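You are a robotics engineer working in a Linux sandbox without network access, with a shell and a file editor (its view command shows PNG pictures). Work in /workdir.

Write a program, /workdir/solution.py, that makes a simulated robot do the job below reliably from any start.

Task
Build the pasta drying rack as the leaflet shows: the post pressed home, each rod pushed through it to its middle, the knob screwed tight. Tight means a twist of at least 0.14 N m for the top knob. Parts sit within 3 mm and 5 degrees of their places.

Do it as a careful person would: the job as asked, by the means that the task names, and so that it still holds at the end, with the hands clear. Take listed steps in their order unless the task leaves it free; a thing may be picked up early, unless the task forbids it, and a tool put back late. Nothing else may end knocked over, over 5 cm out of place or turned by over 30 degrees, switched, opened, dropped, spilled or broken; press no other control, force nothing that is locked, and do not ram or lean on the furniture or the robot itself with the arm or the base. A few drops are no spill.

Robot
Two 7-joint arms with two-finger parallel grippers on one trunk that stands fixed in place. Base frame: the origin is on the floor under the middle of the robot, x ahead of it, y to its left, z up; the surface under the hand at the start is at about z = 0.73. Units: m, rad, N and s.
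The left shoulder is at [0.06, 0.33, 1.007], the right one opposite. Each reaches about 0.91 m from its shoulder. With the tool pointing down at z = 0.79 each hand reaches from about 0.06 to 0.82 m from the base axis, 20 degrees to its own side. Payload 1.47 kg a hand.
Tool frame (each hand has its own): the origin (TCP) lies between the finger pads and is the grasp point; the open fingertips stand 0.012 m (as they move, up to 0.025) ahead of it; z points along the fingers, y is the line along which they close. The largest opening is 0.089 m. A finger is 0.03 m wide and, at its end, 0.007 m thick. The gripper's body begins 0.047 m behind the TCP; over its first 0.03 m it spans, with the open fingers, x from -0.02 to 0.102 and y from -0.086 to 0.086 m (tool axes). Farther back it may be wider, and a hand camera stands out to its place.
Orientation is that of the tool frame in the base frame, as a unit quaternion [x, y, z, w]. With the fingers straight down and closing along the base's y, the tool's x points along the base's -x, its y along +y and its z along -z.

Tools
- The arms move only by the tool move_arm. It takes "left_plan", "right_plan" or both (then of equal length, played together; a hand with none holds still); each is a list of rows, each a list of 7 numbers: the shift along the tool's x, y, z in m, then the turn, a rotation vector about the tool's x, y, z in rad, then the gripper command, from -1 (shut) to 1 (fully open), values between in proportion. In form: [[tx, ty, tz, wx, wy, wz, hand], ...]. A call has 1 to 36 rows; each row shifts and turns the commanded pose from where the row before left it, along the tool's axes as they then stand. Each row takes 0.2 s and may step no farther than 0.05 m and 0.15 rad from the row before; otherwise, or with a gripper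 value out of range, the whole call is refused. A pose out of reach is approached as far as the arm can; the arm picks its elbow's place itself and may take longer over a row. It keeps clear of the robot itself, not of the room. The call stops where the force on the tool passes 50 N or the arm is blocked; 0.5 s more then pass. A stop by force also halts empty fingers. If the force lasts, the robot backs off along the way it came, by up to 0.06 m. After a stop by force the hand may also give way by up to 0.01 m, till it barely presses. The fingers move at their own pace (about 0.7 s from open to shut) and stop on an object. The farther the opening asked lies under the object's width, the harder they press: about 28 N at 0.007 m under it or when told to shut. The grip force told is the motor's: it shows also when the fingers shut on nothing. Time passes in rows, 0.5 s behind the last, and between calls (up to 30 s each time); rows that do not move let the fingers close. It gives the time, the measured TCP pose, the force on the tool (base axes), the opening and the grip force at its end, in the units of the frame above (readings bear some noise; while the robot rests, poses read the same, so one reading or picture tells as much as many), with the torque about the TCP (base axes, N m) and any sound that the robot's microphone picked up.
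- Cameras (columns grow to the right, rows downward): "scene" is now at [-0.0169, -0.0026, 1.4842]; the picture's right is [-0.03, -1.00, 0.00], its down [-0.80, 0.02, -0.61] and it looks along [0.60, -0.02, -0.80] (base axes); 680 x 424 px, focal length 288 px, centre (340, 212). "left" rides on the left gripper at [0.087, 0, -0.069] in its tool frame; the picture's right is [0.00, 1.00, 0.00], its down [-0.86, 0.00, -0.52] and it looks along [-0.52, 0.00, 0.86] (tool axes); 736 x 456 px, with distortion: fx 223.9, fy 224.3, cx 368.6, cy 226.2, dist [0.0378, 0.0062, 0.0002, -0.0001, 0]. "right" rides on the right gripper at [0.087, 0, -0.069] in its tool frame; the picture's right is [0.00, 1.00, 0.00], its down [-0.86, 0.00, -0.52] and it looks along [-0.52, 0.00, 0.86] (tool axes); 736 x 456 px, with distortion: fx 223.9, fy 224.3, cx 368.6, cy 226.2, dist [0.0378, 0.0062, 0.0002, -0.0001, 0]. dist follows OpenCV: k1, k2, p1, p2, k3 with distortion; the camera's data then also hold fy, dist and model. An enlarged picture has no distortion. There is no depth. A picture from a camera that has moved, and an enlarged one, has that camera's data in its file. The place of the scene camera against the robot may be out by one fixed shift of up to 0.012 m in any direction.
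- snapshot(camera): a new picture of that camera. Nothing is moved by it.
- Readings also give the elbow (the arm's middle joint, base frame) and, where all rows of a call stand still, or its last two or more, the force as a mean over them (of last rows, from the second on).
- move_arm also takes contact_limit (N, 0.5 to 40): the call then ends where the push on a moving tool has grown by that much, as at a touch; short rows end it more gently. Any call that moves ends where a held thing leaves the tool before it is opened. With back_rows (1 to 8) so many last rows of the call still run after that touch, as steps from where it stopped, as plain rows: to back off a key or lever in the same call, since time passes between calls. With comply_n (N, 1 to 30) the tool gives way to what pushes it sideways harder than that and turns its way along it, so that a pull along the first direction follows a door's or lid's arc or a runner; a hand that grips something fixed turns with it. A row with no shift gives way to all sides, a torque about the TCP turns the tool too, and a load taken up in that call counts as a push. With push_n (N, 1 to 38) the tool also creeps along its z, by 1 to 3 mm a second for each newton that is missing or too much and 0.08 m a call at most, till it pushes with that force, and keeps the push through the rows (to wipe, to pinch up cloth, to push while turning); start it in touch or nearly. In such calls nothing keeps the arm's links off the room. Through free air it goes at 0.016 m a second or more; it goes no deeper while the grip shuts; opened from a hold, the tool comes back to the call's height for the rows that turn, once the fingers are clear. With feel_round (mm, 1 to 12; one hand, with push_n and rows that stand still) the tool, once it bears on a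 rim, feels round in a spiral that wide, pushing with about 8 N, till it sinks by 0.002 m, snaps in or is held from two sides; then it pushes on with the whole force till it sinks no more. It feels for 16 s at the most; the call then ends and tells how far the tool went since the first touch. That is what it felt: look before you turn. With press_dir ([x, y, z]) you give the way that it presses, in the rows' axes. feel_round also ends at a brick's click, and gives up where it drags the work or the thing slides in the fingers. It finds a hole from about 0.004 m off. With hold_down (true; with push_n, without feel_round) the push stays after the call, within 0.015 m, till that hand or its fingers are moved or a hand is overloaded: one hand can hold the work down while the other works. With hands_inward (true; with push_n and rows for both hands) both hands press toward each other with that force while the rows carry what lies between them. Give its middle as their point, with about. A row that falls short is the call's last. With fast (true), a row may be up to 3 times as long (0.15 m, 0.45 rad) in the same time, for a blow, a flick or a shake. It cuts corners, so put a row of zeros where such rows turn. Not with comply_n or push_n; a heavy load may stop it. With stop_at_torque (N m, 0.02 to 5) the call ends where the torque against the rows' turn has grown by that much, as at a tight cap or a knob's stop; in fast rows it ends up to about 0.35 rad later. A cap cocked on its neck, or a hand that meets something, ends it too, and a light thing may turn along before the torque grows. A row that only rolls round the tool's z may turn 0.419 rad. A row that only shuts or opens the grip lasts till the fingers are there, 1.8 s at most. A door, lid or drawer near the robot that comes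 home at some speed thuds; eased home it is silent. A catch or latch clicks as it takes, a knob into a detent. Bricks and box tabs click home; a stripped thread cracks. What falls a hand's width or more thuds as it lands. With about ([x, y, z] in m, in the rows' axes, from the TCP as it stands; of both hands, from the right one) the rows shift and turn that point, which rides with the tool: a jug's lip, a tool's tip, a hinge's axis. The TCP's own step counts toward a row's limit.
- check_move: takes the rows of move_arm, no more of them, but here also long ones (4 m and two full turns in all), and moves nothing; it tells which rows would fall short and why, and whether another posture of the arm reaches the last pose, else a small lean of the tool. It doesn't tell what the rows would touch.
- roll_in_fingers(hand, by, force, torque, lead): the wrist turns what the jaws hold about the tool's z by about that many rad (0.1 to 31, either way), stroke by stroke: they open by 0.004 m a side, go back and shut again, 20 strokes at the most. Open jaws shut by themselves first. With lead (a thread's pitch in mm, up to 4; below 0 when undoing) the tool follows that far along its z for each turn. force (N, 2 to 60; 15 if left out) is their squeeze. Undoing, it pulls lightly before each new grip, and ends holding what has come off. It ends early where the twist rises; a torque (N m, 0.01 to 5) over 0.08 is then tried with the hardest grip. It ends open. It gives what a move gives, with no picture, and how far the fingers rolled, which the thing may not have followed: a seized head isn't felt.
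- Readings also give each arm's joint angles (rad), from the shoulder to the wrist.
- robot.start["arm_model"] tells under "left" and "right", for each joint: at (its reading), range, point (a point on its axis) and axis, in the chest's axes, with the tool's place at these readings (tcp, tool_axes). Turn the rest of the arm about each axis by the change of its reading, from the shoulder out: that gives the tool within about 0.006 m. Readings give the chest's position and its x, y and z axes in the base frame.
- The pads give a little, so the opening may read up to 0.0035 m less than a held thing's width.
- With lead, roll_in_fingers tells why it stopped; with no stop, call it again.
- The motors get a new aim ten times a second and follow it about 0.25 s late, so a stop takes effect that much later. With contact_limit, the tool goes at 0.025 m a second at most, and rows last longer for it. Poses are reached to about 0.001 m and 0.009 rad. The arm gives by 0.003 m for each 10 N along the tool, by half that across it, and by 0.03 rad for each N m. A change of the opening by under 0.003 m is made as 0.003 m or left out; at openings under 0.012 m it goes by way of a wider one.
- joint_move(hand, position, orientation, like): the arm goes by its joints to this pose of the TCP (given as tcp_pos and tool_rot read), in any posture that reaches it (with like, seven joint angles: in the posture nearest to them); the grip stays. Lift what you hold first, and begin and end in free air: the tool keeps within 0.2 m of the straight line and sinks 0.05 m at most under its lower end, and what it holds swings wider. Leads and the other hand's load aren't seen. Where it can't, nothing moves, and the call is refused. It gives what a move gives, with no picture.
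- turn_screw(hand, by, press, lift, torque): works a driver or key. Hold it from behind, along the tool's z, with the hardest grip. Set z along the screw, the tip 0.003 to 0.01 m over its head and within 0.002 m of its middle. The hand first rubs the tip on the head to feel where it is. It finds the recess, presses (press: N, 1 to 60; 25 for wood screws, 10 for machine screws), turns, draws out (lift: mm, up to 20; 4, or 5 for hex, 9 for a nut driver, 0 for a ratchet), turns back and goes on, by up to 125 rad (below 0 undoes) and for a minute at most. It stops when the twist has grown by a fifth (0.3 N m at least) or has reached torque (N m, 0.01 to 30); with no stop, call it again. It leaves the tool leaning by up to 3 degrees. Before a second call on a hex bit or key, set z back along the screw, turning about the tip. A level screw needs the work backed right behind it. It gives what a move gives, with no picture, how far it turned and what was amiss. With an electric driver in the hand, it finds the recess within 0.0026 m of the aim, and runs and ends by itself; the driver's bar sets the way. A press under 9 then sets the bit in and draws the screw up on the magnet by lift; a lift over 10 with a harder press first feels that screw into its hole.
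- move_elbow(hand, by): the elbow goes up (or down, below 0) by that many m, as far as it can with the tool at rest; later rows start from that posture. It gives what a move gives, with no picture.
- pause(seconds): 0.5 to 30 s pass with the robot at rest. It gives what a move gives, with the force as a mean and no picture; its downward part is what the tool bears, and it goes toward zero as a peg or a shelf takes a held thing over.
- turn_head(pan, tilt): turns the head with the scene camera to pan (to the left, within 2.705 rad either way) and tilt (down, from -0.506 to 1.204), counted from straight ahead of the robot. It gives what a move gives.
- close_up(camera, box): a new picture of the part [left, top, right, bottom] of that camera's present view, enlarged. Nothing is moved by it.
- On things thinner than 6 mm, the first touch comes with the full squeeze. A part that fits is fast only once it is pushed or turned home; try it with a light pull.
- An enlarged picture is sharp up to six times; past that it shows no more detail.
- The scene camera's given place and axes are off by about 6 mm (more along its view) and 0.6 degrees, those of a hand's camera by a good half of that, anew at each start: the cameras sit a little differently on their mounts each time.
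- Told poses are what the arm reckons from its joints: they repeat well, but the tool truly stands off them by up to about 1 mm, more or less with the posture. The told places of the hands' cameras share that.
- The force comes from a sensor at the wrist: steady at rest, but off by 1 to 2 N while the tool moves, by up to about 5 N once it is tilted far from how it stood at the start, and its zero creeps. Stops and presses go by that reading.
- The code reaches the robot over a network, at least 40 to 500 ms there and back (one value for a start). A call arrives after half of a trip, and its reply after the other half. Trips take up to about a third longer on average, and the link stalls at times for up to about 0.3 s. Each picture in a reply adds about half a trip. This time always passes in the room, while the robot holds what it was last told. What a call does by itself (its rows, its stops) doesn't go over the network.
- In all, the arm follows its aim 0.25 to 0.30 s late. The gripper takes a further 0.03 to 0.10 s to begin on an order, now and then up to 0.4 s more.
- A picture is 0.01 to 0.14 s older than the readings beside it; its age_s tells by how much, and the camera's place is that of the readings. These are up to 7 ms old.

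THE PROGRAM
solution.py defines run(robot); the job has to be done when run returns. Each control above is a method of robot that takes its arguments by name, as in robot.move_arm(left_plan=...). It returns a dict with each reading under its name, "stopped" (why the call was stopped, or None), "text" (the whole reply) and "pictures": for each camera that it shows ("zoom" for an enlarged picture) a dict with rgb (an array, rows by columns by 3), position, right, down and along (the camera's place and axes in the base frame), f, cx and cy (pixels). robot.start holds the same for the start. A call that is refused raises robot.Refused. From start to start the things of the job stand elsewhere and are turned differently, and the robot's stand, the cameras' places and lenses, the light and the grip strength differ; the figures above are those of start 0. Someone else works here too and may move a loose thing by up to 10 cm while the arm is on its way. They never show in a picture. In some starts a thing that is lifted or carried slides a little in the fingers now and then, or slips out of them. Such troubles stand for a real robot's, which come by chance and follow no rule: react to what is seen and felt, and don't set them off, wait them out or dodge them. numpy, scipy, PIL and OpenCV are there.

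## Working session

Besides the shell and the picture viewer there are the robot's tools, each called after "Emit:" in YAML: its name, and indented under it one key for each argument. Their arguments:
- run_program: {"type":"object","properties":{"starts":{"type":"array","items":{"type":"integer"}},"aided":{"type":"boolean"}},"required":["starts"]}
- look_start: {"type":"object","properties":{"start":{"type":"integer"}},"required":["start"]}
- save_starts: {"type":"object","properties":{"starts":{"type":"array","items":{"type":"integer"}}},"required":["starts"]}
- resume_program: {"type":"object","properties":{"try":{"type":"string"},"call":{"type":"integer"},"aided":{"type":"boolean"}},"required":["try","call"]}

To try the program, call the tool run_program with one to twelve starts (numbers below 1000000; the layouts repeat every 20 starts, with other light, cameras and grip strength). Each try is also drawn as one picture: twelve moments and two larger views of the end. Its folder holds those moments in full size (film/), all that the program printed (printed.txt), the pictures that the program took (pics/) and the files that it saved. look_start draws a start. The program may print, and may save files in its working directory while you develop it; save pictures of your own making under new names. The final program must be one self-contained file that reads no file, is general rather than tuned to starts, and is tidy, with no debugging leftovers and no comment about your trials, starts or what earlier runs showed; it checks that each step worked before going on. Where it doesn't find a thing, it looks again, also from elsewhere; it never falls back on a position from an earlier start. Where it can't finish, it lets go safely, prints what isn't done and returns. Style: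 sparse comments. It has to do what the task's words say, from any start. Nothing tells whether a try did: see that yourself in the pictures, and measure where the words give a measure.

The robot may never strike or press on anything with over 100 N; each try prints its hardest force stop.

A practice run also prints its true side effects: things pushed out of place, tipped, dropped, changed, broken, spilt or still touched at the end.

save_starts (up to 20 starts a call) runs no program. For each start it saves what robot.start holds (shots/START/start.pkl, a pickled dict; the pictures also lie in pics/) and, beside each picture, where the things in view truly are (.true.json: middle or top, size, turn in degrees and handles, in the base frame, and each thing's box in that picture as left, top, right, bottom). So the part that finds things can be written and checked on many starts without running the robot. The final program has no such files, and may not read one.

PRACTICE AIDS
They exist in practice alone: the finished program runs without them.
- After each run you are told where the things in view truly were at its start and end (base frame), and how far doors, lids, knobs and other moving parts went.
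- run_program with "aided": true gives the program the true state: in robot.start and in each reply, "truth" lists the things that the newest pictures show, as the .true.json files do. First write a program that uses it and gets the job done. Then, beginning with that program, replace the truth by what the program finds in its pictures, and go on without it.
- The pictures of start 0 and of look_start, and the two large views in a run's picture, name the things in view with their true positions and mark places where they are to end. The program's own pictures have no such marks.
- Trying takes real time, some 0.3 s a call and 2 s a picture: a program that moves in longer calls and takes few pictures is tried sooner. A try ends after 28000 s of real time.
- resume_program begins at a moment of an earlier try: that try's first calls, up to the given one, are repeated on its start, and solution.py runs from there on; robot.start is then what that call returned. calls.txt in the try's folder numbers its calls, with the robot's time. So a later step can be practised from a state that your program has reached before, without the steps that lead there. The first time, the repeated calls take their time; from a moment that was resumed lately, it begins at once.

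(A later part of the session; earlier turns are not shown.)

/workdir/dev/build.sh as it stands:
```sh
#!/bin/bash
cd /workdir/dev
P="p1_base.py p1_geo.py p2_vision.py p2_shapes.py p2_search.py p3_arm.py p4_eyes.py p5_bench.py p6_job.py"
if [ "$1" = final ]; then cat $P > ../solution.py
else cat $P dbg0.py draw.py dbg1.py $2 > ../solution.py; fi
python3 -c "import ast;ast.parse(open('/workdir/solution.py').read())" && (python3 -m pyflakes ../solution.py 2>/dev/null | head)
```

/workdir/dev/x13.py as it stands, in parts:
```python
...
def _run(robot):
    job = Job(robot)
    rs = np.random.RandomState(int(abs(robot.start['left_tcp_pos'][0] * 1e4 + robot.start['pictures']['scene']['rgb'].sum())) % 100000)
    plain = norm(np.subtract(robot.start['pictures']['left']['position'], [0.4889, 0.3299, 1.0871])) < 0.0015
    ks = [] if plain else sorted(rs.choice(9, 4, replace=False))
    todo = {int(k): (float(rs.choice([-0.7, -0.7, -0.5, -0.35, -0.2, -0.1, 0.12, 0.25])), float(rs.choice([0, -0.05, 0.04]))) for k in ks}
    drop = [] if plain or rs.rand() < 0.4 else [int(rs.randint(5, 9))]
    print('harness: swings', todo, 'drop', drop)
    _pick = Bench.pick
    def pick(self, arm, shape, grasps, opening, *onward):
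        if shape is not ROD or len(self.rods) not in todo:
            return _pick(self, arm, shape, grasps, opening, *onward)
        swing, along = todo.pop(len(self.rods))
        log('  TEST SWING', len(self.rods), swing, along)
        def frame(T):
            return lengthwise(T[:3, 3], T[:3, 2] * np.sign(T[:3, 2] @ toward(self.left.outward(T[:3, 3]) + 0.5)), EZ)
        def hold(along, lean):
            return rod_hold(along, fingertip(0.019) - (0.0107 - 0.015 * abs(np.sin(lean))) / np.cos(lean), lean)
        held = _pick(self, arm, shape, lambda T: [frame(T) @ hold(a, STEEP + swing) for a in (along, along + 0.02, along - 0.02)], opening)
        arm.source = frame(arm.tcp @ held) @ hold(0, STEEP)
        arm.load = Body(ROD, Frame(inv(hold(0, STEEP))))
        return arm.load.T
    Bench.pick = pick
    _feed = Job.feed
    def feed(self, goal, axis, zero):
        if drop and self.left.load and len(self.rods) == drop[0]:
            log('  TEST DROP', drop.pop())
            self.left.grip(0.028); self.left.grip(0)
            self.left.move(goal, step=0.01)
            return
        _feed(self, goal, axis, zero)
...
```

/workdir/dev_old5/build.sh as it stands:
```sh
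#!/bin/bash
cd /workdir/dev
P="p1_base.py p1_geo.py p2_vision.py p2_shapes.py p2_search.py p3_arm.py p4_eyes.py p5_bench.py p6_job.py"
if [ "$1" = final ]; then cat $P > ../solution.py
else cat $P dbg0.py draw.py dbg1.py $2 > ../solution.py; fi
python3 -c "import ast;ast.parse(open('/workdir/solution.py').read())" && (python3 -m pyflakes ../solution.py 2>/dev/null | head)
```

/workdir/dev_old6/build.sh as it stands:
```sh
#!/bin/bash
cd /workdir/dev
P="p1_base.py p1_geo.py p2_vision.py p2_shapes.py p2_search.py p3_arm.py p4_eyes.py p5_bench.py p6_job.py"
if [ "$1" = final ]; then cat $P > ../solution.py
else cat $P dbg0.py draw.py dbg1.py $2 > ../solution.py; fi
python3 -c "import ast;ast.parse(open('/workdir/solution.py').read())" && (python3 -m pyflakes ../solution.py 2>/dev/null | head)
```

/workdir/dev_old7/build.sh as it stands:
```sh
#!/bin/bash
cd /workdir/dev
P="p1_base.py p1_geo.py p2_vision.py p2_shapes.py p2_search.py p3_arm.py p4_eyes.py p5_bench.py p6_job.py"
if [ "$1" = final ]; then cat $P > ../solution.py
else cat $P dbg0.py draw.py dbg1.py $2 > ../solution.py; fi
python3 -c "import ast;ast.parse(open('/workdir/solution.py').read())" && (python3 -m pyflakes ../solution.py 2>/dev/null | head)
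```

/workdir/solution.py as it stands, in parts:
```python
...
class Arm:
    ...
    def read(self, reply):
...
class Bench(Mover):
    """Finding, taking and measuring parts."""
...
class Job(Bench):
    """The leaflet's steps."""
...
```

```bash
cd /workdir; grep -c "TEST SWING" runs/045_*/log.txt | tr '\n' ' '; echo; grep -c "TEST DROP" runs/045_*/log.txt | tr '\n' ' '; echo; grep -h -A1 "TROUBLE in sight\|TROUBLE in rod_offset" runs/045_*/log.txt | grep -v "^--" | grep " d[0-9]" | cut -c1-150
```

```text
runs/045_start260/log.txt:0 runs/045_start270/log.txt:0 runs/045_start271/log.txt:0 runs/045_start272/log.txt:0 runs/045_start274/log.txt:0 runs/045_start275/log.txt:0 runs/045_start277/log.txt:0 runs/045_start278/log.txt:0 runs/045_start279/log.txt:0 runs/045_start281/log.txt:0 runs/045_start282/log.txt:0 runs/045_start283/log.txt:0 
runs/045_start260/log.txt:0 runs/045_start270/log.txt:1 runs/045_start271/log.txt:1 runs/045_start272/log.txt:1 runs/045_start274/log.txt:0 runs/045_start275/log.txt:1 runs/045_start277/log.txt:1 runs/045_start278/log.txt:0 runs/045_start279/log.txt:1 runs/045_start281/log.txt:1 runs/045_start282/log.txt:0 runs/045_start283/log.txt:1 
  d044 bad_sight [[0.73, 0.93, 0.44, 0.57], [0.0, 0.87, 0.44, 0.51], [0.91, 0.88, 0.87, 0.38]]
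  d076 bad_rod_offset [[0.86, 0.77, 0.65, 0.0], [0.91, 0.86, 0.77, 0.31]]
  d079 bad_rod_offset [[0.85, 0.86, 0.7, 0.29], [0.91, 0.89, 0.81, 0.38]]
  d059 bad_rod_offset [[0.95, 0.89, 0.69, 0.09], [0.92, 0.87, 0.81, 0.36]]
  d062 bad_rod_offset [[0.91, 0.88, 0.88, 0.29], [0.92, 0.87, 0.85, 0.31]]
  d068 bad_sight [[0.9, 0.9, 0.0, 0.5], [0.36, 0.0, 0.0, 0.53], [0.92, 0.91, 0.84, 0.3]]
  d079 bad_rod_offset [[0.87, 0.82, 0.78, 0.0], [0.93, 0.88, 0.88, 0.4]]
  d082 bad_rod_offset [[0.86, 0.78, 0.85, 0.0], [0.94, 0.85, 0.87, 0.29]]
  d064 bad_rod_offset [[0.86, 0.8, 0.75, 0.0], [0.92, 0.9, 0.79, 0.3]]
  d067 bad_rod_offset [[0.87, 0.82, 0.83, 0.45], [0.94, 0.78, 0.8, 0.25]]
  d064 bad_rod_offset [[0.89, 0.8, 0.58, 0.14], [0.93, 0.89, 0.81, 0.33]]
  d067 bad_rod_offset [[0.87, 0.79, 0.83, 0.38], [0.92, 0.89, 0.79, 0.34]]
  d069 bad_rod_offset [[0.82, 0.88, 0.83, 0.0], [0.91, 0.89, 0.77, 0.4]]
  d072 bad_rod_offset [[0.85, 0.87, 0.8, 0.41], [0.91, 0.9, 0.78, 0.47]]
  d073 bad_rod_offset [[0.9, 0.8, 0.78, 0.0], [0.87, 0.88, 0.78, 0.27]]
  d052 bad_rod_offset [[0.88, 0.85, 0.7, 0.0], [0.89, 0.79, 0.83, 0.38]]
  d055 bad_rod_offset [[0.9, 0.86, 0.88, 0.41], [0.88, 0.79, 0.82, 0.34]]
```

```bash
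cd /workdir && dev/build.sh final && cp solution.py final_candidate_3.py && rm -rf dev_old11 && cp -r dev dev_old11 && diff final_candidate_2.py solution.py; grep -n "open(\|log(\|truth\|pickle" solution.py | grep -v "np.log"
```

```text
945c945,948
<         return self.travel(arm, *choices, height=self.carrying_height(choices[0][0]), step=0.025, turn=0.1, rest=1)
---
>         number = self.travel(arm, *choices, height=self.carrying_height(choices[0][0]), step=0.025, turn=0.1, rest=1)
>         if arm.opening < 0.005:
>             raise Trouble(f"the {NAMES[arm.load.shape]} has slipped out")
>         return number
1038c1041
<         self.last_rod = None
---
>         self.last_rod = self.missed_rod = None
1191a1195
>         overall = np.mean if shape is ROD else np.max  # a rod that has swung in the fingers still looks straight from the hand
1199c1203
<             if min(feet, max(match(view, part, self.built) for view in views)) > GOOD_MATCH:
---
>             if min(feet, overall([match(view, part, self.built) for view in views])) > GOOD_MATCH:
1571c1575,1578
<         if share < 0.3:
---
>         if share > GOOD_MATCH:
>             self.missed_rod = None
>             return rod.frames[2].T[2, 3]
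>         if share < 0.3 or rod is self.missed_rod:
1573,1575c1580,1582
<         if share < GOOD_MATCH:
<             raise Trouble("the rod is not where it was left")
<         return rod.frames[2].T[2, 3]
---
>             self.last_rod = None
>         self.missed_rod = rod
>         raise Trouble("the rod is not where it was left")
1716c1723
<         arm, top = self.right, len(HOLES) - 1
---
>         arm, top = self.right, max(self.rods)
```

Emit:
run_program:
  starts: [284,292,293,296,300,285,286,287,289,299,301,308]

```text
start 284: the program ran to its end; ended at 1349 s after 689 calls; force stops 0; side effects: none; picture: runs/046_start284/film.png
truly, at the start (base frame, m): lower rack foot middle [0.623, -0.139, 0.745], turned -95.0 degrees; notched cross foot middle [0.702, -0.554, 0.752], turned 82.0 degrees; drying rod middle [0.59, 0.264, 0.754], turned 0.0 degrees; drying rod middle [0.59, 0.234, 0.754], turned 0.0 degrees; drying rod middle [0.59, 0.204, 0.754], turned 0.0 degrees; drying rod middle [0.59, 0.174, 0.754], turned 0.0 degrees; drying rod middle [0.59, 0.144, 0.754], turned 0.0 degrees; drying rod middle [0.59, 0.114, 0.754], turned 0.0 degrees; drying rod middle [0.59, 0.086, 0.754], turned 0.0 degrees; drying rod middle [0.59, 0.054, 0.754], turned 0.0 degrees; drying rod middle [0.59, 0.024, 0.754], turned 0.0 degrees; drilled post middle [0.608, -0.407, 0.762], turned -90.0 degrees; top knob middle [0.433, -0.576, 0.745], turned -77.0 degrees; rod board middle [0.59, 0.145, 0.741], turned -90.0 degrees
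truly, at the end (base frame, m): lower rack foot middle [0.563, -0.155, 0.745], turned 12.0 degrees; notched cross foot middle [0.563, -0.155, 0.745], turned 13.0 degrees; drying rod middle [0.563, -0.157, 1.038], turned 94.0 degrees; drying rod middle [0.563, -0.156, 1.018], turned 74.0 degrees; drying rod middle [0.563, -0.155, 0.999], turned 54.0 degrees; drying rod middle [0.563, -0.156, 0.979], turned 34.0 degrees; drying rod middle [0.563, -0.155, 0.96], turned 14.0 degrees; drying rod middle [0.563, -0.155, 0.94], turned -6.0 degrees; drying rod middle [0.562, -0.155, 0.921], turned -26.0 degrees; drying rod middle [0.563, -0.156, 0.901], turned -46.0 degrees; drying rod middle [0.563, -0.156, 0.882], turned -66.0 degrees; drilled post middle [0.563, -0.155, 0.903], turned -168.0 degrees; top knob middle [0.563, -0.155, 1.076], turned -78.0 degrees; post board middle [0.603, -0.447, 0.744], turned -90.0 degrees
the rack is built

start 292: the program ran to its end; ended at 1296 s after 740 calls; force stops 0; side effects: none; picture: runs/046_start292/film.png
truly, at the start (base frame, m): lower rack foot middle [0.64, -0.055, 0.745], turned -92.0 degrees; notched cross foot middle [0.679, -0.447, 0.753], turned 70.0 degrees; drying rod middle [0.59, 0.364, 0.754], turned 0.0 degrees; drying rod middle [0.59, 0.334, 0.754], turned 0.0 degrees; drying rod middle [0.59, 0.304, 0.754], turned 0.0 degrees; drying rod middle [0.59, 0.274, 0.754], turned 0.0 degrees; drying rod middle [0.59, 0.244, 0.754], turned 0.0 degrees; drying rod middle [0.59, 0.214, 0.754], turned 0.0 degrees; drying rod middle [0.59, 0.186, 0.754], turned 0.0 degrees; drying rod middle [0.59, 0.154, 0.754], turned 0.0 degrees; drying rod middle [0.59, 0.124, 0.754], turned 0.0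 degrees; drilled post middle [0.597, -0.318, 0.762], turned -89.0 degrees; top knob middle [0.475, -0.377, 0.753], turned -41.0 degrees; rod board middle [0.59, 0.245, 0.741], turned -90.0 degrees; post board middle [0.595, -0.356, 0.744], turned -89.0 degrees
truly, at the end (base frame, m): lower rack foot middle [0.563, -0.048, 0.745], turned -168.0 degrees; notched cross foot middle [0.563, -0.048, 0.745], turned 13.0 degrees; drying rod middle [0.563, -0.048, 1.038], turned 93.0 degrees; drying rod middle [0.563, -0.048, 1.018], turned 73.0 degrees; drying rod middle [0.563, -0.047, 0.999], turned 53.0 degrees; drying rod middle [0.563, -0.048, 0.979], turned 32.0 degrees; drying rod middle [0.562, -0.048, 0.96], turned 12.0 degrees; drying rod middle [0.562, -0.048, 0.94], turned -8.0 degrees; drying rod middle [0.561, -0.047, 0.921], turned -28.0 degrees; drying rod middle [0.562, -0.047, 0.901], turned 132.0 degrees; drying rod middle [0.562, -0.047, 0.882], turned -68.0 degrees; drilled post middle [0.563, -0.048, 0.903], turned -168.0 degrees; top knob middle [0.563, -0.048, 1.076], turned -73.0 degrees; post board middle [0.595, -0.356, 0.744], turned -89.0 degrees; rod board middle [0.59, 0.244, 0.741], turned -90.0 degrees
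rod 9: the rod has slipped
the rack is built

start 293: the program ran to its end; ended at 1227 s after 705 calls; force stops 0; side effects: none; picture: runs/046_start293/film.png
truly, at the start (base frame, m): lower rack foot middle [0.693, -0.042, 0.745], turned -89.0 degrees; notched cross foot middle [0.708, -0.476, 0.751], turned -73.0 degrees; drying rod middle [0.64, 0.364, 0.754], turned 0.0 degrees; drying rod middle [0.64, 0.334, 0.754], turned 0.0 degrees; drying rod middle [0.64, 0.304, 0.754], turned 0.0 degrees; drying rod middle [0.64, 0.274, 0.754], turned 0.0 degrees; drying rod middle [0.64, 0.244, 0.754], turned 0.0 degrees; drying rod middle [0.64, 0.214, 0.754], turned 0.0 degrees; drying rod middle [0.64, 0.186, 0.754], turned 0.0 degrees; drying rod middle [0.64, 0.154, 0.754], turned 0.0 degrees; drying rod middle [0.64, 0.124, 0.754], turned 0.0 degrees; drilled post middle [0.647, -0.315, 0.762], turned -91.0 degrees; top knob middle [0.492, -0.441, 0.753], turned 142.0 degrees; rod board middle [0.64, 0.245, 0.741], turned -90.0 degrees; post board middle [0.643, -0.353, 0.744], turned -91.0 degrees
truly, at the end (base frame, m): lower rack foot middle [0.613, -0.069, 0.745], turned -168.0 degrees; notched cross foot middle [0.614, -0.069, 0.745], turned -167.0 degrees; drying rod middle [0.613, -0.068, 1.038], turned 94.0 degrees; drying rod middle [0.614, -0.068, 1.018], turned 71.0 degrees; drying rod middle [0.613, -0.069, 0.999], turned 52.0 degrees; drying rod middle [0.613, -0.069, 0.979], turned 31.0 degrees; drying rod middle [0.614, -0.068, 0.96], turned 12.0 degrees; drying rod middle [0.613, -0.068, 0.94], turned -8.0 degrees; drying rod middle [0.614, -0.068, 0.921], turned -28.0 degrees; drying rod middle [0.613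, -0.068, 0.901], turned -48.0 degrees; drying rod middle [0.613, -0.068, 0.882], turned -69.0 degrees; drilled post middle [0.613, -0.069, 0.903], turned -167.0 degrees; top knob middle [0.613, -0.069, 1.076], turned 119.0 degrees; post board middle [0.642, -0.354, 0.744], turned -91.0 degrees
stand the post in the feet: the post has slipped
the rack is built

start 296: the program ran to its end; ended at 1434 s after 757 calls; force stops 0; side effects: none; picture: runs/046_start296/film.png
truly, at the start (base frame, m): lower rack foot middle [0.667, -0.165, 0.745], turned -95.0 degrees; notched cross foot middle [0.584, -0.5, 0.753], turned 107.0 degrees; drying rod middle [0.64, 0.264, 0.754], turned 0.0 degrees; drying rod middle [0.64, 0.234, 0.754], turned 0.0 degrees; drying rod middle [0.64, 0.204, 0.754], turned 0.0 degrees; drying rod middle [0.64, 0.174, 0.754], turned 0.0 degrees; drying rod middle [0.64, 0.144, 0.754], turned 0.0 degrees; drying rod middle [0.64, 0.114, 0.754], turned 0.0 degrees; drying rod middle [0.64, 0.086, 0.754], turned 0.0 degrees; drying rod middle [0.64, 0.054, 0.754], turned 0.0 degrees; drying rod middle [0.64, 0.024, 0.754], turned 0.0 degrees; drilled post middle [0.658, -0.407, 0.762], turned -90.0 degrees; top knob middle [0.488, -0.353, 0.753], turned -12.0 degrees; rod board middle [0.64, 0.145, 0.741], turned -90.0 degrees
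truly, at the end (base frame, m): lower rack foot middle [0.598, -0.151, 0.745], turned -166.0 degrees; notched cross foot middle [0.598, -0.151, 0.745], turned 14.0 degrees; drying rod middle [0.599, -0.151, 1.038], turned 96.0 degrees; drying rod middle [0.598, -0.152, 1.018], turned 75.0 degrees; drying rod middle [0.598, -0.151, 0.999], turned 55.0 degrees; drying rod middle [0.598, -0.151, 0.979], turned 35.0 degrees; drying rod middle [0.598, -0.151, 0.96], turned 15.0 degrees; drying rod middle [0.598, -0.151, 0.94], turned -5.0 degrees; drying rod middle [0.598, -0.15, 0.882], turned -65.0 degrees; drying rod middle [0.598, -0.15, 0.901], turned -45.0 degrees; drying rod middle [0.597, -0.15, 0.921], turned 155.0 degrees; drilled post middle [0.598, -0.151, 0.903], turned -166.0 degrees; top knob middle [0.598, -0.151, 1.076], turned -41.0 degrees; post board middle [0.655, -0.445, 0.744], turned -90.0 degrees
lay the lower foot: the right hand fell short by 0.113 m (stopped in row 8 (right hand): the held thing left the tool; the commanded pose is now the measured one)
the rack is built

start 300: the program ran to its end; ended at 1338 s after 733 calls; force stops 0; side effects: none; picture: runs/046_start300/film.png
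truly, at the start (base frame, m): lower rack foot middle [0.62, -0.104, 0.745], turned -96.0 degrees; notched cross foot middle [0.637, -0.468, 0.751], turned 111.0 degrees; drying rod middle [0.59, 0.364, 0.754], turned 0.0 degrees; drying rod middle [0.59, 0.334, 0.754], turned 0.0 degrees; drying rod middle [0.59, 0.304, 0.754], turned 0.0 degrees; drying rod middle [0.59, 0.274, 0.754], turned 0.0 degrees; drying rod middle [0.59, 0.244, 0.754], turned 0.0 degrees; drying rod middle [0.59, 0.214, 0.754], turned 0.0 degrees; drying rod middle [0.59, 0.186, 0.754], turned 0.0 degrees; drying rod middle [0.59, 0.154, 0.754], turned 0.0 degrees; drying rod middle [0.59, 0.124, 0.754], turned 0.0 degrees; drilled post middle [0.608, -0.307, 0.762], turned -90.0 degrees; top knob middle [0.426, -0.388, 0.75], turned 50.0 degrees; rod board middle [0.59, 0.245, 0.741], turned -90.0 degrees; post board middle [0.605, -0.345, 0.744], turned -90.0 degrees
truly, at the end (base frame, m): lower rack foot middle [0.556, -0.065, 0.745], turned 17.0 degrees; notched cross foot middle [0.556, -0.065, 0.745], turned 16.0 degrees; drying rod middle [0.556, -0.065, 1.038], turned 99.0 degrees; drying rod middle [0.556, -0.065, 1.018], turned 77.0 degrees; drying rod middle [0.555, -0.065, 0.999], turned 57.0 degrees; drying rod middle [0.556, -0.065, 0.979], turned 38.0 degrees; drying rod middle [0.556, -0.065, 0.96], turned 18.0 degrees; drying rod middle [0.556, -0.065, 0.94], turned -2.0 degrees; drying rod middle [0.556, -0.065, 0.921], turned -22.0 degrees; drying rod middle [0.555, -0.065, 0.901], turned -42.0 degrees; drying rod middle [0.556, -0.065, 0.882], turned -62.0 degrees; drilled post middle [0.556, -0.065, 0.903], turned -162.0 degrees; top knob middle [0.556, -0.065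, 1.076], turned 13.0 degrees; post board middle [0.605, -0.345, 0.744], turned -90.0 degrees; rod board middle [0.59, 0.245, 0.741], turned -90.0 degrees
the rack is built

start 285: the program ran to its end; ended at 1263 s after 675 calls; force stops 0; side effects: none; picture: runs/046_start285/film.png
truly, at the start (base frame, m): lower rack foot middle [0.624, -0.129, 0.745], turned -85.0 degrees; notched cross foot middle [0.654, -0.535, 0.75], turned 76.0 degrees; drying rod middle [0.59, 0.314, 0.754], turned 0.0 degrees; drying rod middle [0.59, 0.284, 0.754], turned 0.0 degrees; drying rod middle [0.59, 0.254, 0.754], turned 0.0 degrees; drying rod middle [0.59, 0.224, 0.754], turned 0.0 degrees; drying rod middle [0.59, 0.194, 0.754], turned 0.0 degrees; drying rod middle [0.59, 0.164, 0.754], turned 0.0 degrees; drying rod middle [0.59, 0.136, 0.754], turned 0.0 degrees; drying rod middle [0.59, 0.104, 0.754], turned 0.0 degrees; drying rod middle [0.59, 0.074, 0.754], turned 0.0 degrees; drilled post middle [0.592, -0.363, 0.762], turned -89.0 degrees; top knob middle [0.529, -0.421, 0.753], turned -45.0 degrees; post board middle [0.59, -0.401, 0.744], turned -89.0 degrees; rod board middle [0.59, 0.195, 0.741], turned -90.0 degrees
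truly, at the end (base frame, m): lower rack foot middle [0.535, -0.101, 0.745], turned -166.0 degrees; notched cross foot middle [0.535, -0.101, 0.745], turned 15.0 degrees; drying rod middle [0.535, -0.101, 1.038], turned 97.0 degrees; drying rod middle [0.535, -0.101, 1.018], turned 76.0 degrees; drying rod middle [0.535, -0.101, 0.999], turned 56.0 degrees; drying rod middle [0.535, -0.101, 0.979], turned 36.0 degrees; drying rod middle [0.534, -0.101, 0.96], turned 16.0 degrees; drying rod middle [0.535, -0.101, 0.94], turned -4.0 degrees; drying rod middle [0.534, -0.101, 0.921], turned -24.0 degrees; drying rod middle [0.534, -0.101, 0.901], turned -44.0 degrees; drying rod middle [0.535, -0.1, 0.882], turned -64.0 degrees; drilled post middle [0.535, -0.101, 0.903], turned -165.0 degrees; top knob middle [0.535, -0.101, 1.076], turned -71.0 degrees; post board middle [0.59, -0.401, 0.744], turned -89.0 degrees
the rack is built

start 286: the program ran to its end; ended at 1347 s after 672 calls; force stops 0; side effects: none; picture: runs/046_start286/film.png
truly, at the start (base frame, m): lower rack foot middle [0.569, 0.055, 0.745], turned -95.0 degrees; notched cross foot middle [0.469, -0.363, 0.75], turned -90.0 degrees; drying rod middle [0.54, 0.464, 0.754], turned 0.0 degrees; drying rod middle [0.54, 0.434, 0.754], turned 0.0 degrees; drying rod middle [0.54, 0.404, 0.754], turned 0.0 degrees; drying rod middle [0.54, 0.374, 0.754], turned 0.0 degrees; drying rod middle [0.54, 0.344, 0.754], turned 0.0 degrees; drying rod middle [0.54, 0.314, 0.754], turned 0.0 degrees; drying rod middle [0.54, 0.286, 0.754], turned 0.0 degrees; drying rod middle [0.54, 0.254, 0.754], turned 0.0 degrees; drying rod middle [0.54, 0.224, 0.754], turned 0.0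 degrees; drilled post middle [0.558, -0.207, 0.762], turned -90.0 degrees; top knob middle [0.581, -0.265, 0.753], turned -2.0 degrees; rod board middle [0.54, 0.345, 0.741], turned -90.0 degrees; post board middle [0.555, -0.245, 0.744], turned -90.0 degrees; pasta rack leaflet middle [0.87, 0.035, 0.863], turned -90.0 degrees
truly, at the end (base frame, m): lower rack foot middle [0.506, 0.013, 0.745], turned 14.0 degrees; notched cross foot middle [0.506, 0.013, 0.745], turned -165.0 degrees; drying rod middle [0.506, 0.015, 1.038], turned 96.0 degrees; drying rod middle [0.506, 0.012, 1.018], turned 76.0 degrees; drying rod middle [0.505, 0.013, 0.999], turned 56.0 degrees; drying rod middle [0.505, 0.013, 0.979], turned 36.0 degrees; drying rod middle [0.505, 0.013, 0.96], turned 16.0 degrees; drying rod middle [0.505, 0.014, 0.94], turned -4.0 degrees; drying rod middle [0.506, 0.013, 0.921], turned -24.0 degrees; drying rod middle [0.505, 0.014, 0.901], turned -44.0 degrees; drying rod middle [0.505, 0.014, 0.882], turned -64.0 degrees; drilled post middle [0.506, 0.013, 0.903], turned -166.0 degrees; top knob middle [0.506, 0.013, 1.076], turned -45.0 degrees; rod board middle [0.54, 0.345, 0.741], turned -90.0 degrees; post board middle [0.555, -0.246, 0.744], turned -90.0 degrees
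the rack is built

start 287: the program ran to its end; ended at 1219 s after 698 calls; force stops 0; side effects: none; picture: runs/046_start287/film.png
truly, at the start (base frame, m): lower rack foot middle [0.52, -0.096, 0.745], turned -89.0 degrees; notched cross foot middle [0.516, -0.421, 0.753], turned -90.0 degrees; drying rod middle [0.49, 0.364, 0.754], turned 0.0 degrees; drying rod middle [0.49, 0.334, 0.754], turned 0.0 degrees; drying rod middle [0.49, 0.304, 0.754], turned 0.0 degrees; drying rod middle [0.49, 0.274, 0.754], turned 0.0 degrees; drying rod middle [0.49, 0.244, 0.754], turned 0.0 degrees; drying rod middle [0.49, 0.214, 0.754], turned 0.0 degrees; drying rod middle [0.49, 0.186, 0.754], turned 0.0 degrees; drying rod middle [0.49, 0.154, 0.754], turned 0.0 degrees; drying rod middle [0.49, 0.124, 0.754], turned 0.0 degrees; drilled post middle [0.479, -0.328, 0.762], turned -90.0 degrees; top knob middle [0.349, -0.452, 0.753], turned -105.0 degrees; rod board middle [0.49, 0.245, 0.741], turned -90.0 degrees; post board middle [0.476, -0.366, 0.744], turned -90.0 degrees
truly, at the end (base frame, m): lower rack foot middle [0.478, -0.079, 0.745], turned -167.0 degrees; notched cross foot middle [0.478, -0.079, 0.745], turned -166.0 degrees; drying rod middle [0.478, -0.08, 1.038], turned 96.0 degrees; drying rod middle [0.478, -0.079, 1.018], turned 74.0 degrees; drying rod middle [0.477, -0.08, 0.999], turned 54.0 degrees; drying rod middle [0.477, -0.08, 0.979], turned 34.0 degrees; drying rod middle [0.478, -0.079, 0.96], turned 14.0 degrees; drying rod middle [0.476, -0.079, 0.94], turned -7.0 degrees; drying rod middle [0.476, -0.078, 0.921], turned -26.0 degrees; drying rod middle [0.477, -0.079, 0.901], turned -46.0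 degrees; drying rod middle [0.478, -0.079, 0.882], turned -66.0 degrees; drilled post middle [0.478, -0.079, 0.903], turned -166.0 degrees; top knob middle [0.478, -0.079, 1.076], turned -118.0 degrees; post board middle [0.476, -0.366, 0.744], turned -90.0 degrees; rod board middle [0.49, 0.244, 0.741], turned -90.0 degrees
the rack is built

start 289: the program ran to its end; ended at 1440 s after 749 calls; force stops 0; side effects: none; picture: runs/046_start289/film.png
truly, at the start (base frame, m): lower rack foot middle [0.52, -0.095, 0.745], turned -100.0 degrees; notched cross foot middle [0.548, -0.52, 0.75], turned -79.0 degrees; drying rod middle [0.49, 0.314, 0.754], turned 0.0 degrees; drying rod middle [0.49, 0.284, 0.754], turned 0.0 degrees; drying rod middle [0.49, 0.254, 0.754], turned 0.0 degrees; drying rod middle [0.49, 0.224, 0.754], turned 0.0 degrees; drying rod middle [0.49, 0.194, 0.754], turned 0.0 degrees; drying rod middle [0.49, 0.164, 0.754], turned 0.0 degrees; drying rod middle [0.49, 0.136, 0.754], turned 0.0 degrees; drying rod middle [0.49, 0.104, 0.754], turned 0.0 degrees; drying rod middle [0.49, 0.074, 0.754], turned 0.0 degrees; drilled post middle [0.508, -0.357, 0.762], turned -90.0 degrees; top knob middle [0.342, -0.514, 0.745], turned -16.0 degrees; rod board middle [0.49, 0.195, 0.741], turned -90.0 degrees; post board middle [0.505, -0.395, 0.744], turned -90.0 degrees
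truly, at the end (base frame, m): lower rack foot middle [0.459, -0.096, 0.745], turned 18.0 degrees; notched cross foot middle [0.459, -0.095, 0.745], turned -161.0 degrees; drying rod middle [0.459, -0.098, 1.038], turned 99.0 degrees; drying rod middle [0.458, -0.096, 1.018], turned 78.0 degrees; drying rod middle [0.458, -0.097, 0.999], turned 58.0 degrees; drying rod middle [0.458, -0.096, 0.979], turned 38.0 degrees; drying rod middle [0.458, -0.096, 0.96], turned 18.0 degrees; drying rod middle [0.458, -0.096, 0.94], turned -1.0 degrees; drying rod middle [0.46, -0.096, 0.921], turned -21.0 degrees; drying rod middle [0.458, -0.095, 0.901], turned -42.0 degrees; drying rod middle [0.458, -0.095, 0.882], turned -62.0 degrees; drilled post middle [0.459, -0.096, 0.903], turned -161.0 degrees; top knob middle [0.459, -0.096, 1.076], turned -15.0 degrees; post board middle [0.505, -0.395, 0.744], turned -90.0 degrees; rod board middle [0.49, 0.194, 0.741], turned -90.0 degrees
fit the cross foot: the right hand fell short by 0.383 m (stopped in row 5 (right hand): the held thing left the tool; the commanded pose is now the measured one)
rod 6: the left hand fell short by 0.166 m (stopped in row 5 (left hand): the held thing left the tool; the commanded pose is now the measured one)
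the rack is built

start 299: the program ran to its end; ended at 1433 s after 780 calls; force stops 0; side effects: none; picture: runs/046_start299/film.png
truly, at the start (base frame, m): lower rack foot middle [0.616, -0.032, 0.745], turned 97.0 degrees; notched cross foot middle [0.643, -0.417, 0.751], turned -130.0 degrees; drying rod middle [0.59, 0.414, 0.754], turned 0.0 degrees; drying rod middle [0.59, 0.384, 0.754], turned 0.0 degrees; drying rod middle [0.59, 0.354, 0.754], turned 0.0 degrees; drying rod middle [0.59, 0.324, 0.754], turned 0.0 degrees; drying rod middle [0.59, 0.294, 0.754], turned 0.0 degrees; drying rod middle [0.59, 0.264, 0.754], turned 0.0 degrees; drying rod middle [0.59, 0.236, 0.754], turned 0.0 degrees; drying rod middle [0.59, 0.204, 0.754], turned 0.0 degrees; drying rod middle [0.59, 0.174, 0.754], turned 0.0 degrees; drilled post middle [0.608, -0.257, 0.762], turned -90.0 degrees; top knob middle [0.426, -0.394, 0.75], turned -135.0 degrees; rod board middle [0.59, 0.295, 0.741], turned -90.0 degrees; post board middle [0.605, -0.295, 0.744], turned -90.0 degrees
truly, at the end (base frame, m): lower rack foot middle [0.534, -0.01, 0.745], turned -164.0 degrees; notched cross foot middle [0.534, -0.009, 0.745], turned -164.0 degrees; drying rod middle [0.534, -0.008, 1.038], turned 98.0 degrees; drying rod middle [0.534, -0.01, 1.018], turned 75.0 degrees; drying rod middle [0.534, -0.01, 0.999], turned 55.0 degrees; drying rod middle [0.534, -0.01, 0.979], turned 35.0 degrees; drying rod middle [0.533, -0.01, 0.96], turned 15.0 degrees; drying rod middle [0.534, -0.01, 0.94], turned -5.0 degrees; drying rod middle [0.534, -0.01, 0.921], turned -25.0 degrees; drying rod middle [0.534, -0.009, 0.901], turned -45.0 degrees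; drying rod middle [0.534, -0.009, 0.882], turned -65.0 degrees; drilled post middle [0.534, -0.01, 0.903], turned -164.0 degrees; top knob middle [0.534, -0.01, 1.076], turned -173.0 degrees; rod board middle [0.59, 0.294, 0.741], turned -90.0 degrees; post board middle [0.604, -0.295, 0.744], turned -90.0 degrees
lay the lower foot: the right hand fell short by 0.094 m (stopped in row 8 (right hand): the held thing left the tool; the commanded pose is now the measured one)
the rack is built

start 301: the program ran to its end; ended at 1307 s after 722 calls; force stops 0; side effects: none; picture: runs/046_start301/film.png
truly, at the start (base frame, m): lower rack foot middle [0.477, 0.029, 0.745], turned -97.0 degrees; notched cross foot middle [0.507, -0.374, 0.751], turned -54.0 degrees; drying rod middle [0.44, 0.464, 0.754], turned 0.0 degrees; drying rod middle [0.44, 0.434, 0.754], turned 0.0 degrees; drying rod middle [0.44, 0.404, 0.754], turned 0.0 degrees; drying rod middle [0.44, 0.374, 0.754], turned 0.0 degrees; drying rod middle [0.44, 0.344, 0.754], turned 0.0 degrees; drying rod middle [0.44, 0.314, 0.754], turned 0.0 degrees; drying rod middle [0.44, 0.286, 0.754], turned 0.0 degrees; drying rod middle [0.44, 0.254, 0.754], turned 0.0 degrees; drying rod middle [0.44, 0.224, 0.754], turned 0.0 degrees; drilled post middle [0.458, -0.207, 0.762], turned -90.0 degrees; top knob middle [0.289, -0.147, 0.753], turned -89.0 degrees; rod board middle [0.44, 0.345, 0.741], turned -90.0 degrees; post board middle [0.455, -0.245, 0.744], turned -90.0 degrees; pasta rack leaflet middle [0.77, 0.035, 0.863], turned -90.0 degrees
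truly, at the end (base frame, m): lower rack foot middle [0.514, 0.021, 0.745], turned 14.0 degrees; notched cross foot middle [0.514, 0.021, 0.745], turned -166.0 degrees; drying rod middle [0.514, 0.02, 1.038], turned 96.0 degrees; drying rod middle [0.514, 0.02, 1.018], turned 74.0 degrees; drying rod middle [0.514, 0.02, 0.999], turned 54.0 degrees; drying rod middle [0.513, 0.02, 0.979], turned 34.0 degrees; drying rod middle [0.514, 0.02, 0.96], turned 15.0 degrees; drying rod middle [0.514, 0.021, 0.94], turned -6.0 degrees; drying rod middle [0.514, 0.021, 0.921], turned -25.0 degrees; drying rod middle [0.514, 0.021, 0.901], turned -46.0 degrees; drying rod middle [0.514, 0.02, 0.882], turned -66.0 degrees; drilled post middle [0.514, 0.021, 0.903], turned -165.0 degrees; top knob middle [0.514, 0.02, 1.076], turned -164.0 degrees; rod board middle [0.44, 0.344, 0.741], turned -90.0 degrees; post board middle [0.455, -0.245, 0.744], turned -90.0 degrees
the rack is built

start 308: the program ran to its end; ended at 1408 s after 721 calls; force stops 0; side effects: none; picture: runs/046_start308/film.png
truly, at the start (base frame, m): lower rack foot middle [0.637, -0.111, 0.745], turned -90.0 degrees; notched cross foot middle [0.489, -0.484, 0.751], turned 3.0 degrees; drying rod middle [0.59, 0.364, 0.754], turned 0.0 degrees; drying rod middle [0.59, 0.334, 0.754], turned 0.0 degrees; drying rod middle [0.59, 0.304, 0.754], turned 0.0 degrees; drying rod middle [0.59, 0.274, 0.754], turned 0.0 degrees; drying rod middle [0.59, 0.244, 0.754], turned 0.0 degrees; drying rod middle [0.59, 0.214, 0.754], turned 0.0 degrees; drying rod middle [0.59, 0.186, 0.754], turned 0.0 degrees; drying rod middle [0.59, 0.154, 0.754], turned 0.0 degrees; drying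 rod middle [0.59, 0.124, 0.754], turned 0.0 degrees; drilled post middle [0.597, -0.318, 0.762], turned -92.0 degrees; top knob middle [0.45, -0.255, 0.753], turned -104.0 degrees; rod board middle [0.59, 0.245, 0.741], turned -90.0 degrees; post board middle [0.592, -0.356, 0.744], turned -92.0 degrees
truly, at the end (base frame, m): lower rack foot middle [0.546, -0.065, 0.745], turned -164.0 degrees; notched cross foot middle [0.546, -0.065, 0.745], turned 17.0 degrees; drying rod middle [0.546, -0.066, 1.038], turned 98.0 degrees; drying rod middle [0.546, -0.066, 1.018], turned 77.0 degrees; drying rod middle [0.546, -0.065, 0.999], turned 57.0 degrees; drying rod middle [0.546, -0.065, 0.979], turned 37.0 degrees; drying rod middle [0.546, -0.066, 0.96], turned 17.0 degrees; drying rod middle [0.546, -0.065, 0.94], turned -3.0 degrees; drying rod middle [0.546, -0.065, 0.921], turned -23.0 degrees; drying rod middle [0.546, -0.065, 0.901], turned -43.0 degrees; drying rod middle [0.546, -0.065, 0.882], turned -63.0 degrees; drilled post middle [0.546, -0.065, 0.903], turned -164.0 degrees; top knob middle [0.546, -0.065, 1.076], turned -144.0 degrees; post board middle [0.592, -0.356, 0.744], turned -92.0 degrees; rod board middle [0.59, 0.245, 0.741], turned -90.0 degrees
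the rack is built
```

```bash
cd /workdir; ls runs/046_start289/film | tail -4; for s in 284 292 293 296 300 285 286 287 289 299 301 308; do echo -n "$s rolls $(grep -c roll_in runs/046_start$s/calls.txt); "; done; python3 - <<'EOF'
from PIL import Image
ims=[]
for s in (292,293,296,289,299,286):
    im=Image.open(f'/workdir/runs/046_start{s}/film.png'); w,h=im.size
    ims.append(im.crop((0,int(h*0.58),w,h)))
print(w,h)
sc=780/w; ims=[i.resize((780,int(i.size[1]*sc))) for i in ims]; H=ims[0].size[1]
m=Image.new('RGB',(1560,3*H))
for k,i in enumerate(ims): m.paste(i,(780*(k%2),H*(k//2)))
m.save('/workdir/m.png')
EOF
```

```text
08_803s.png
09_996s.png
10_1164s.png
11_1440s.png
284 rolls 4; 292 rolls 4; 293 rolls 4; 296 rolls 4; 300 rolls 4; 285 rolls 4; 286 rolls 4; 287 rolls 4; 289 rolls 4; 299 rolls 4; 301 rolls 4; 308 rolls 4; 1280 1000
```

View /workdir/m.png

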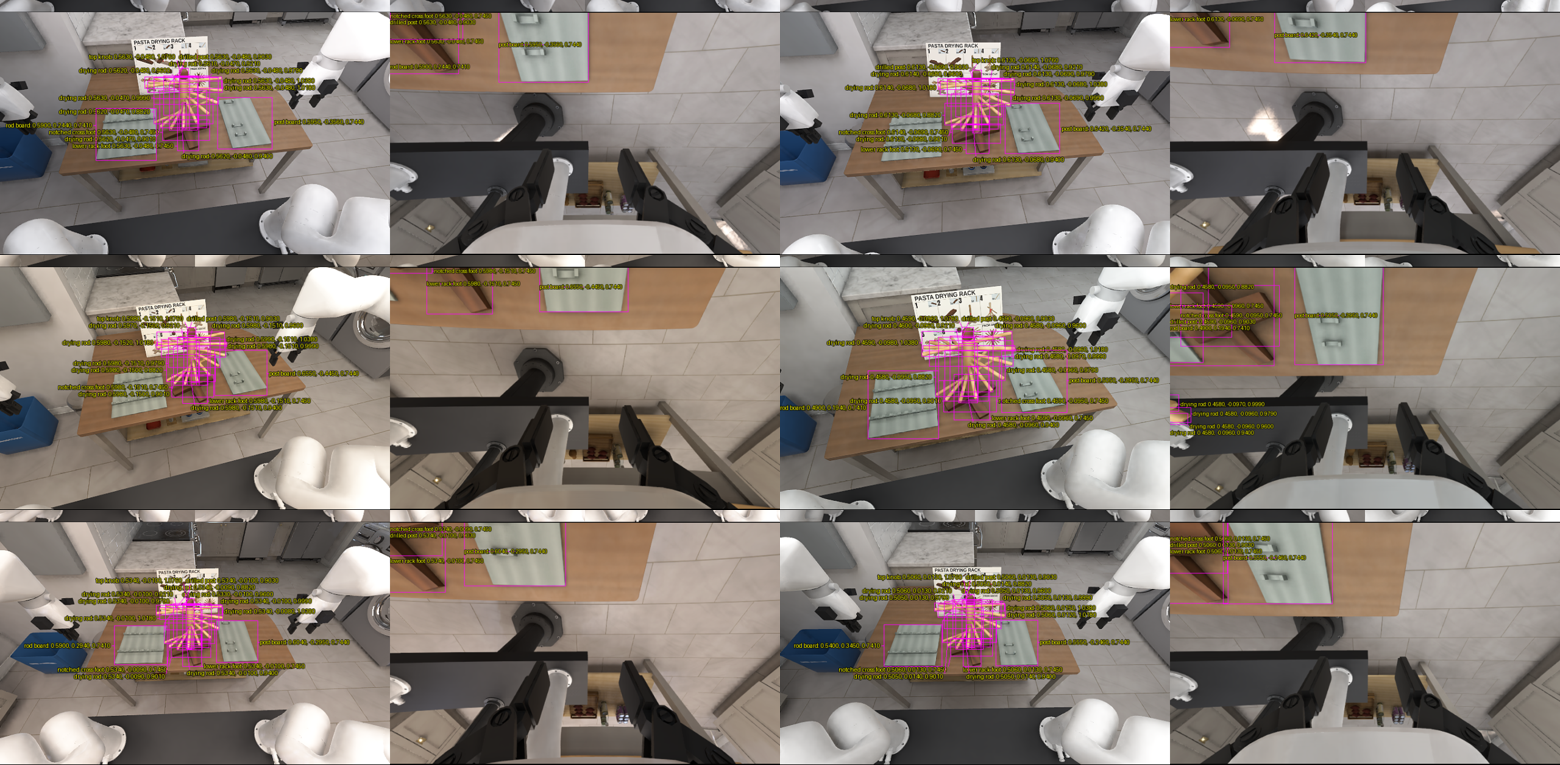

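```bash
cd /workdir && python3 - <<'EOF'
s=open('dev/x13.py').read()
s=s.replace("_pick = Bench.pick","_pick = Job.pick").replace("Bench.pick = pick","Job.pick = pick")
s=s.replace("drop = [] if plain or rs.rand() < 0.4 else [int(rs.randint(5, 9))]","drop = []")
s=s.replace("[:14]","[:13]")
s+='''
_run2 = run
def run(robot):
    _run2(robot)
    raise RuntimeError('end of practice harness')
'''
open('dev/x13.py','w').write(s)
EOF
dev/build.sh dev x13.py
```

```text
(no output)
```

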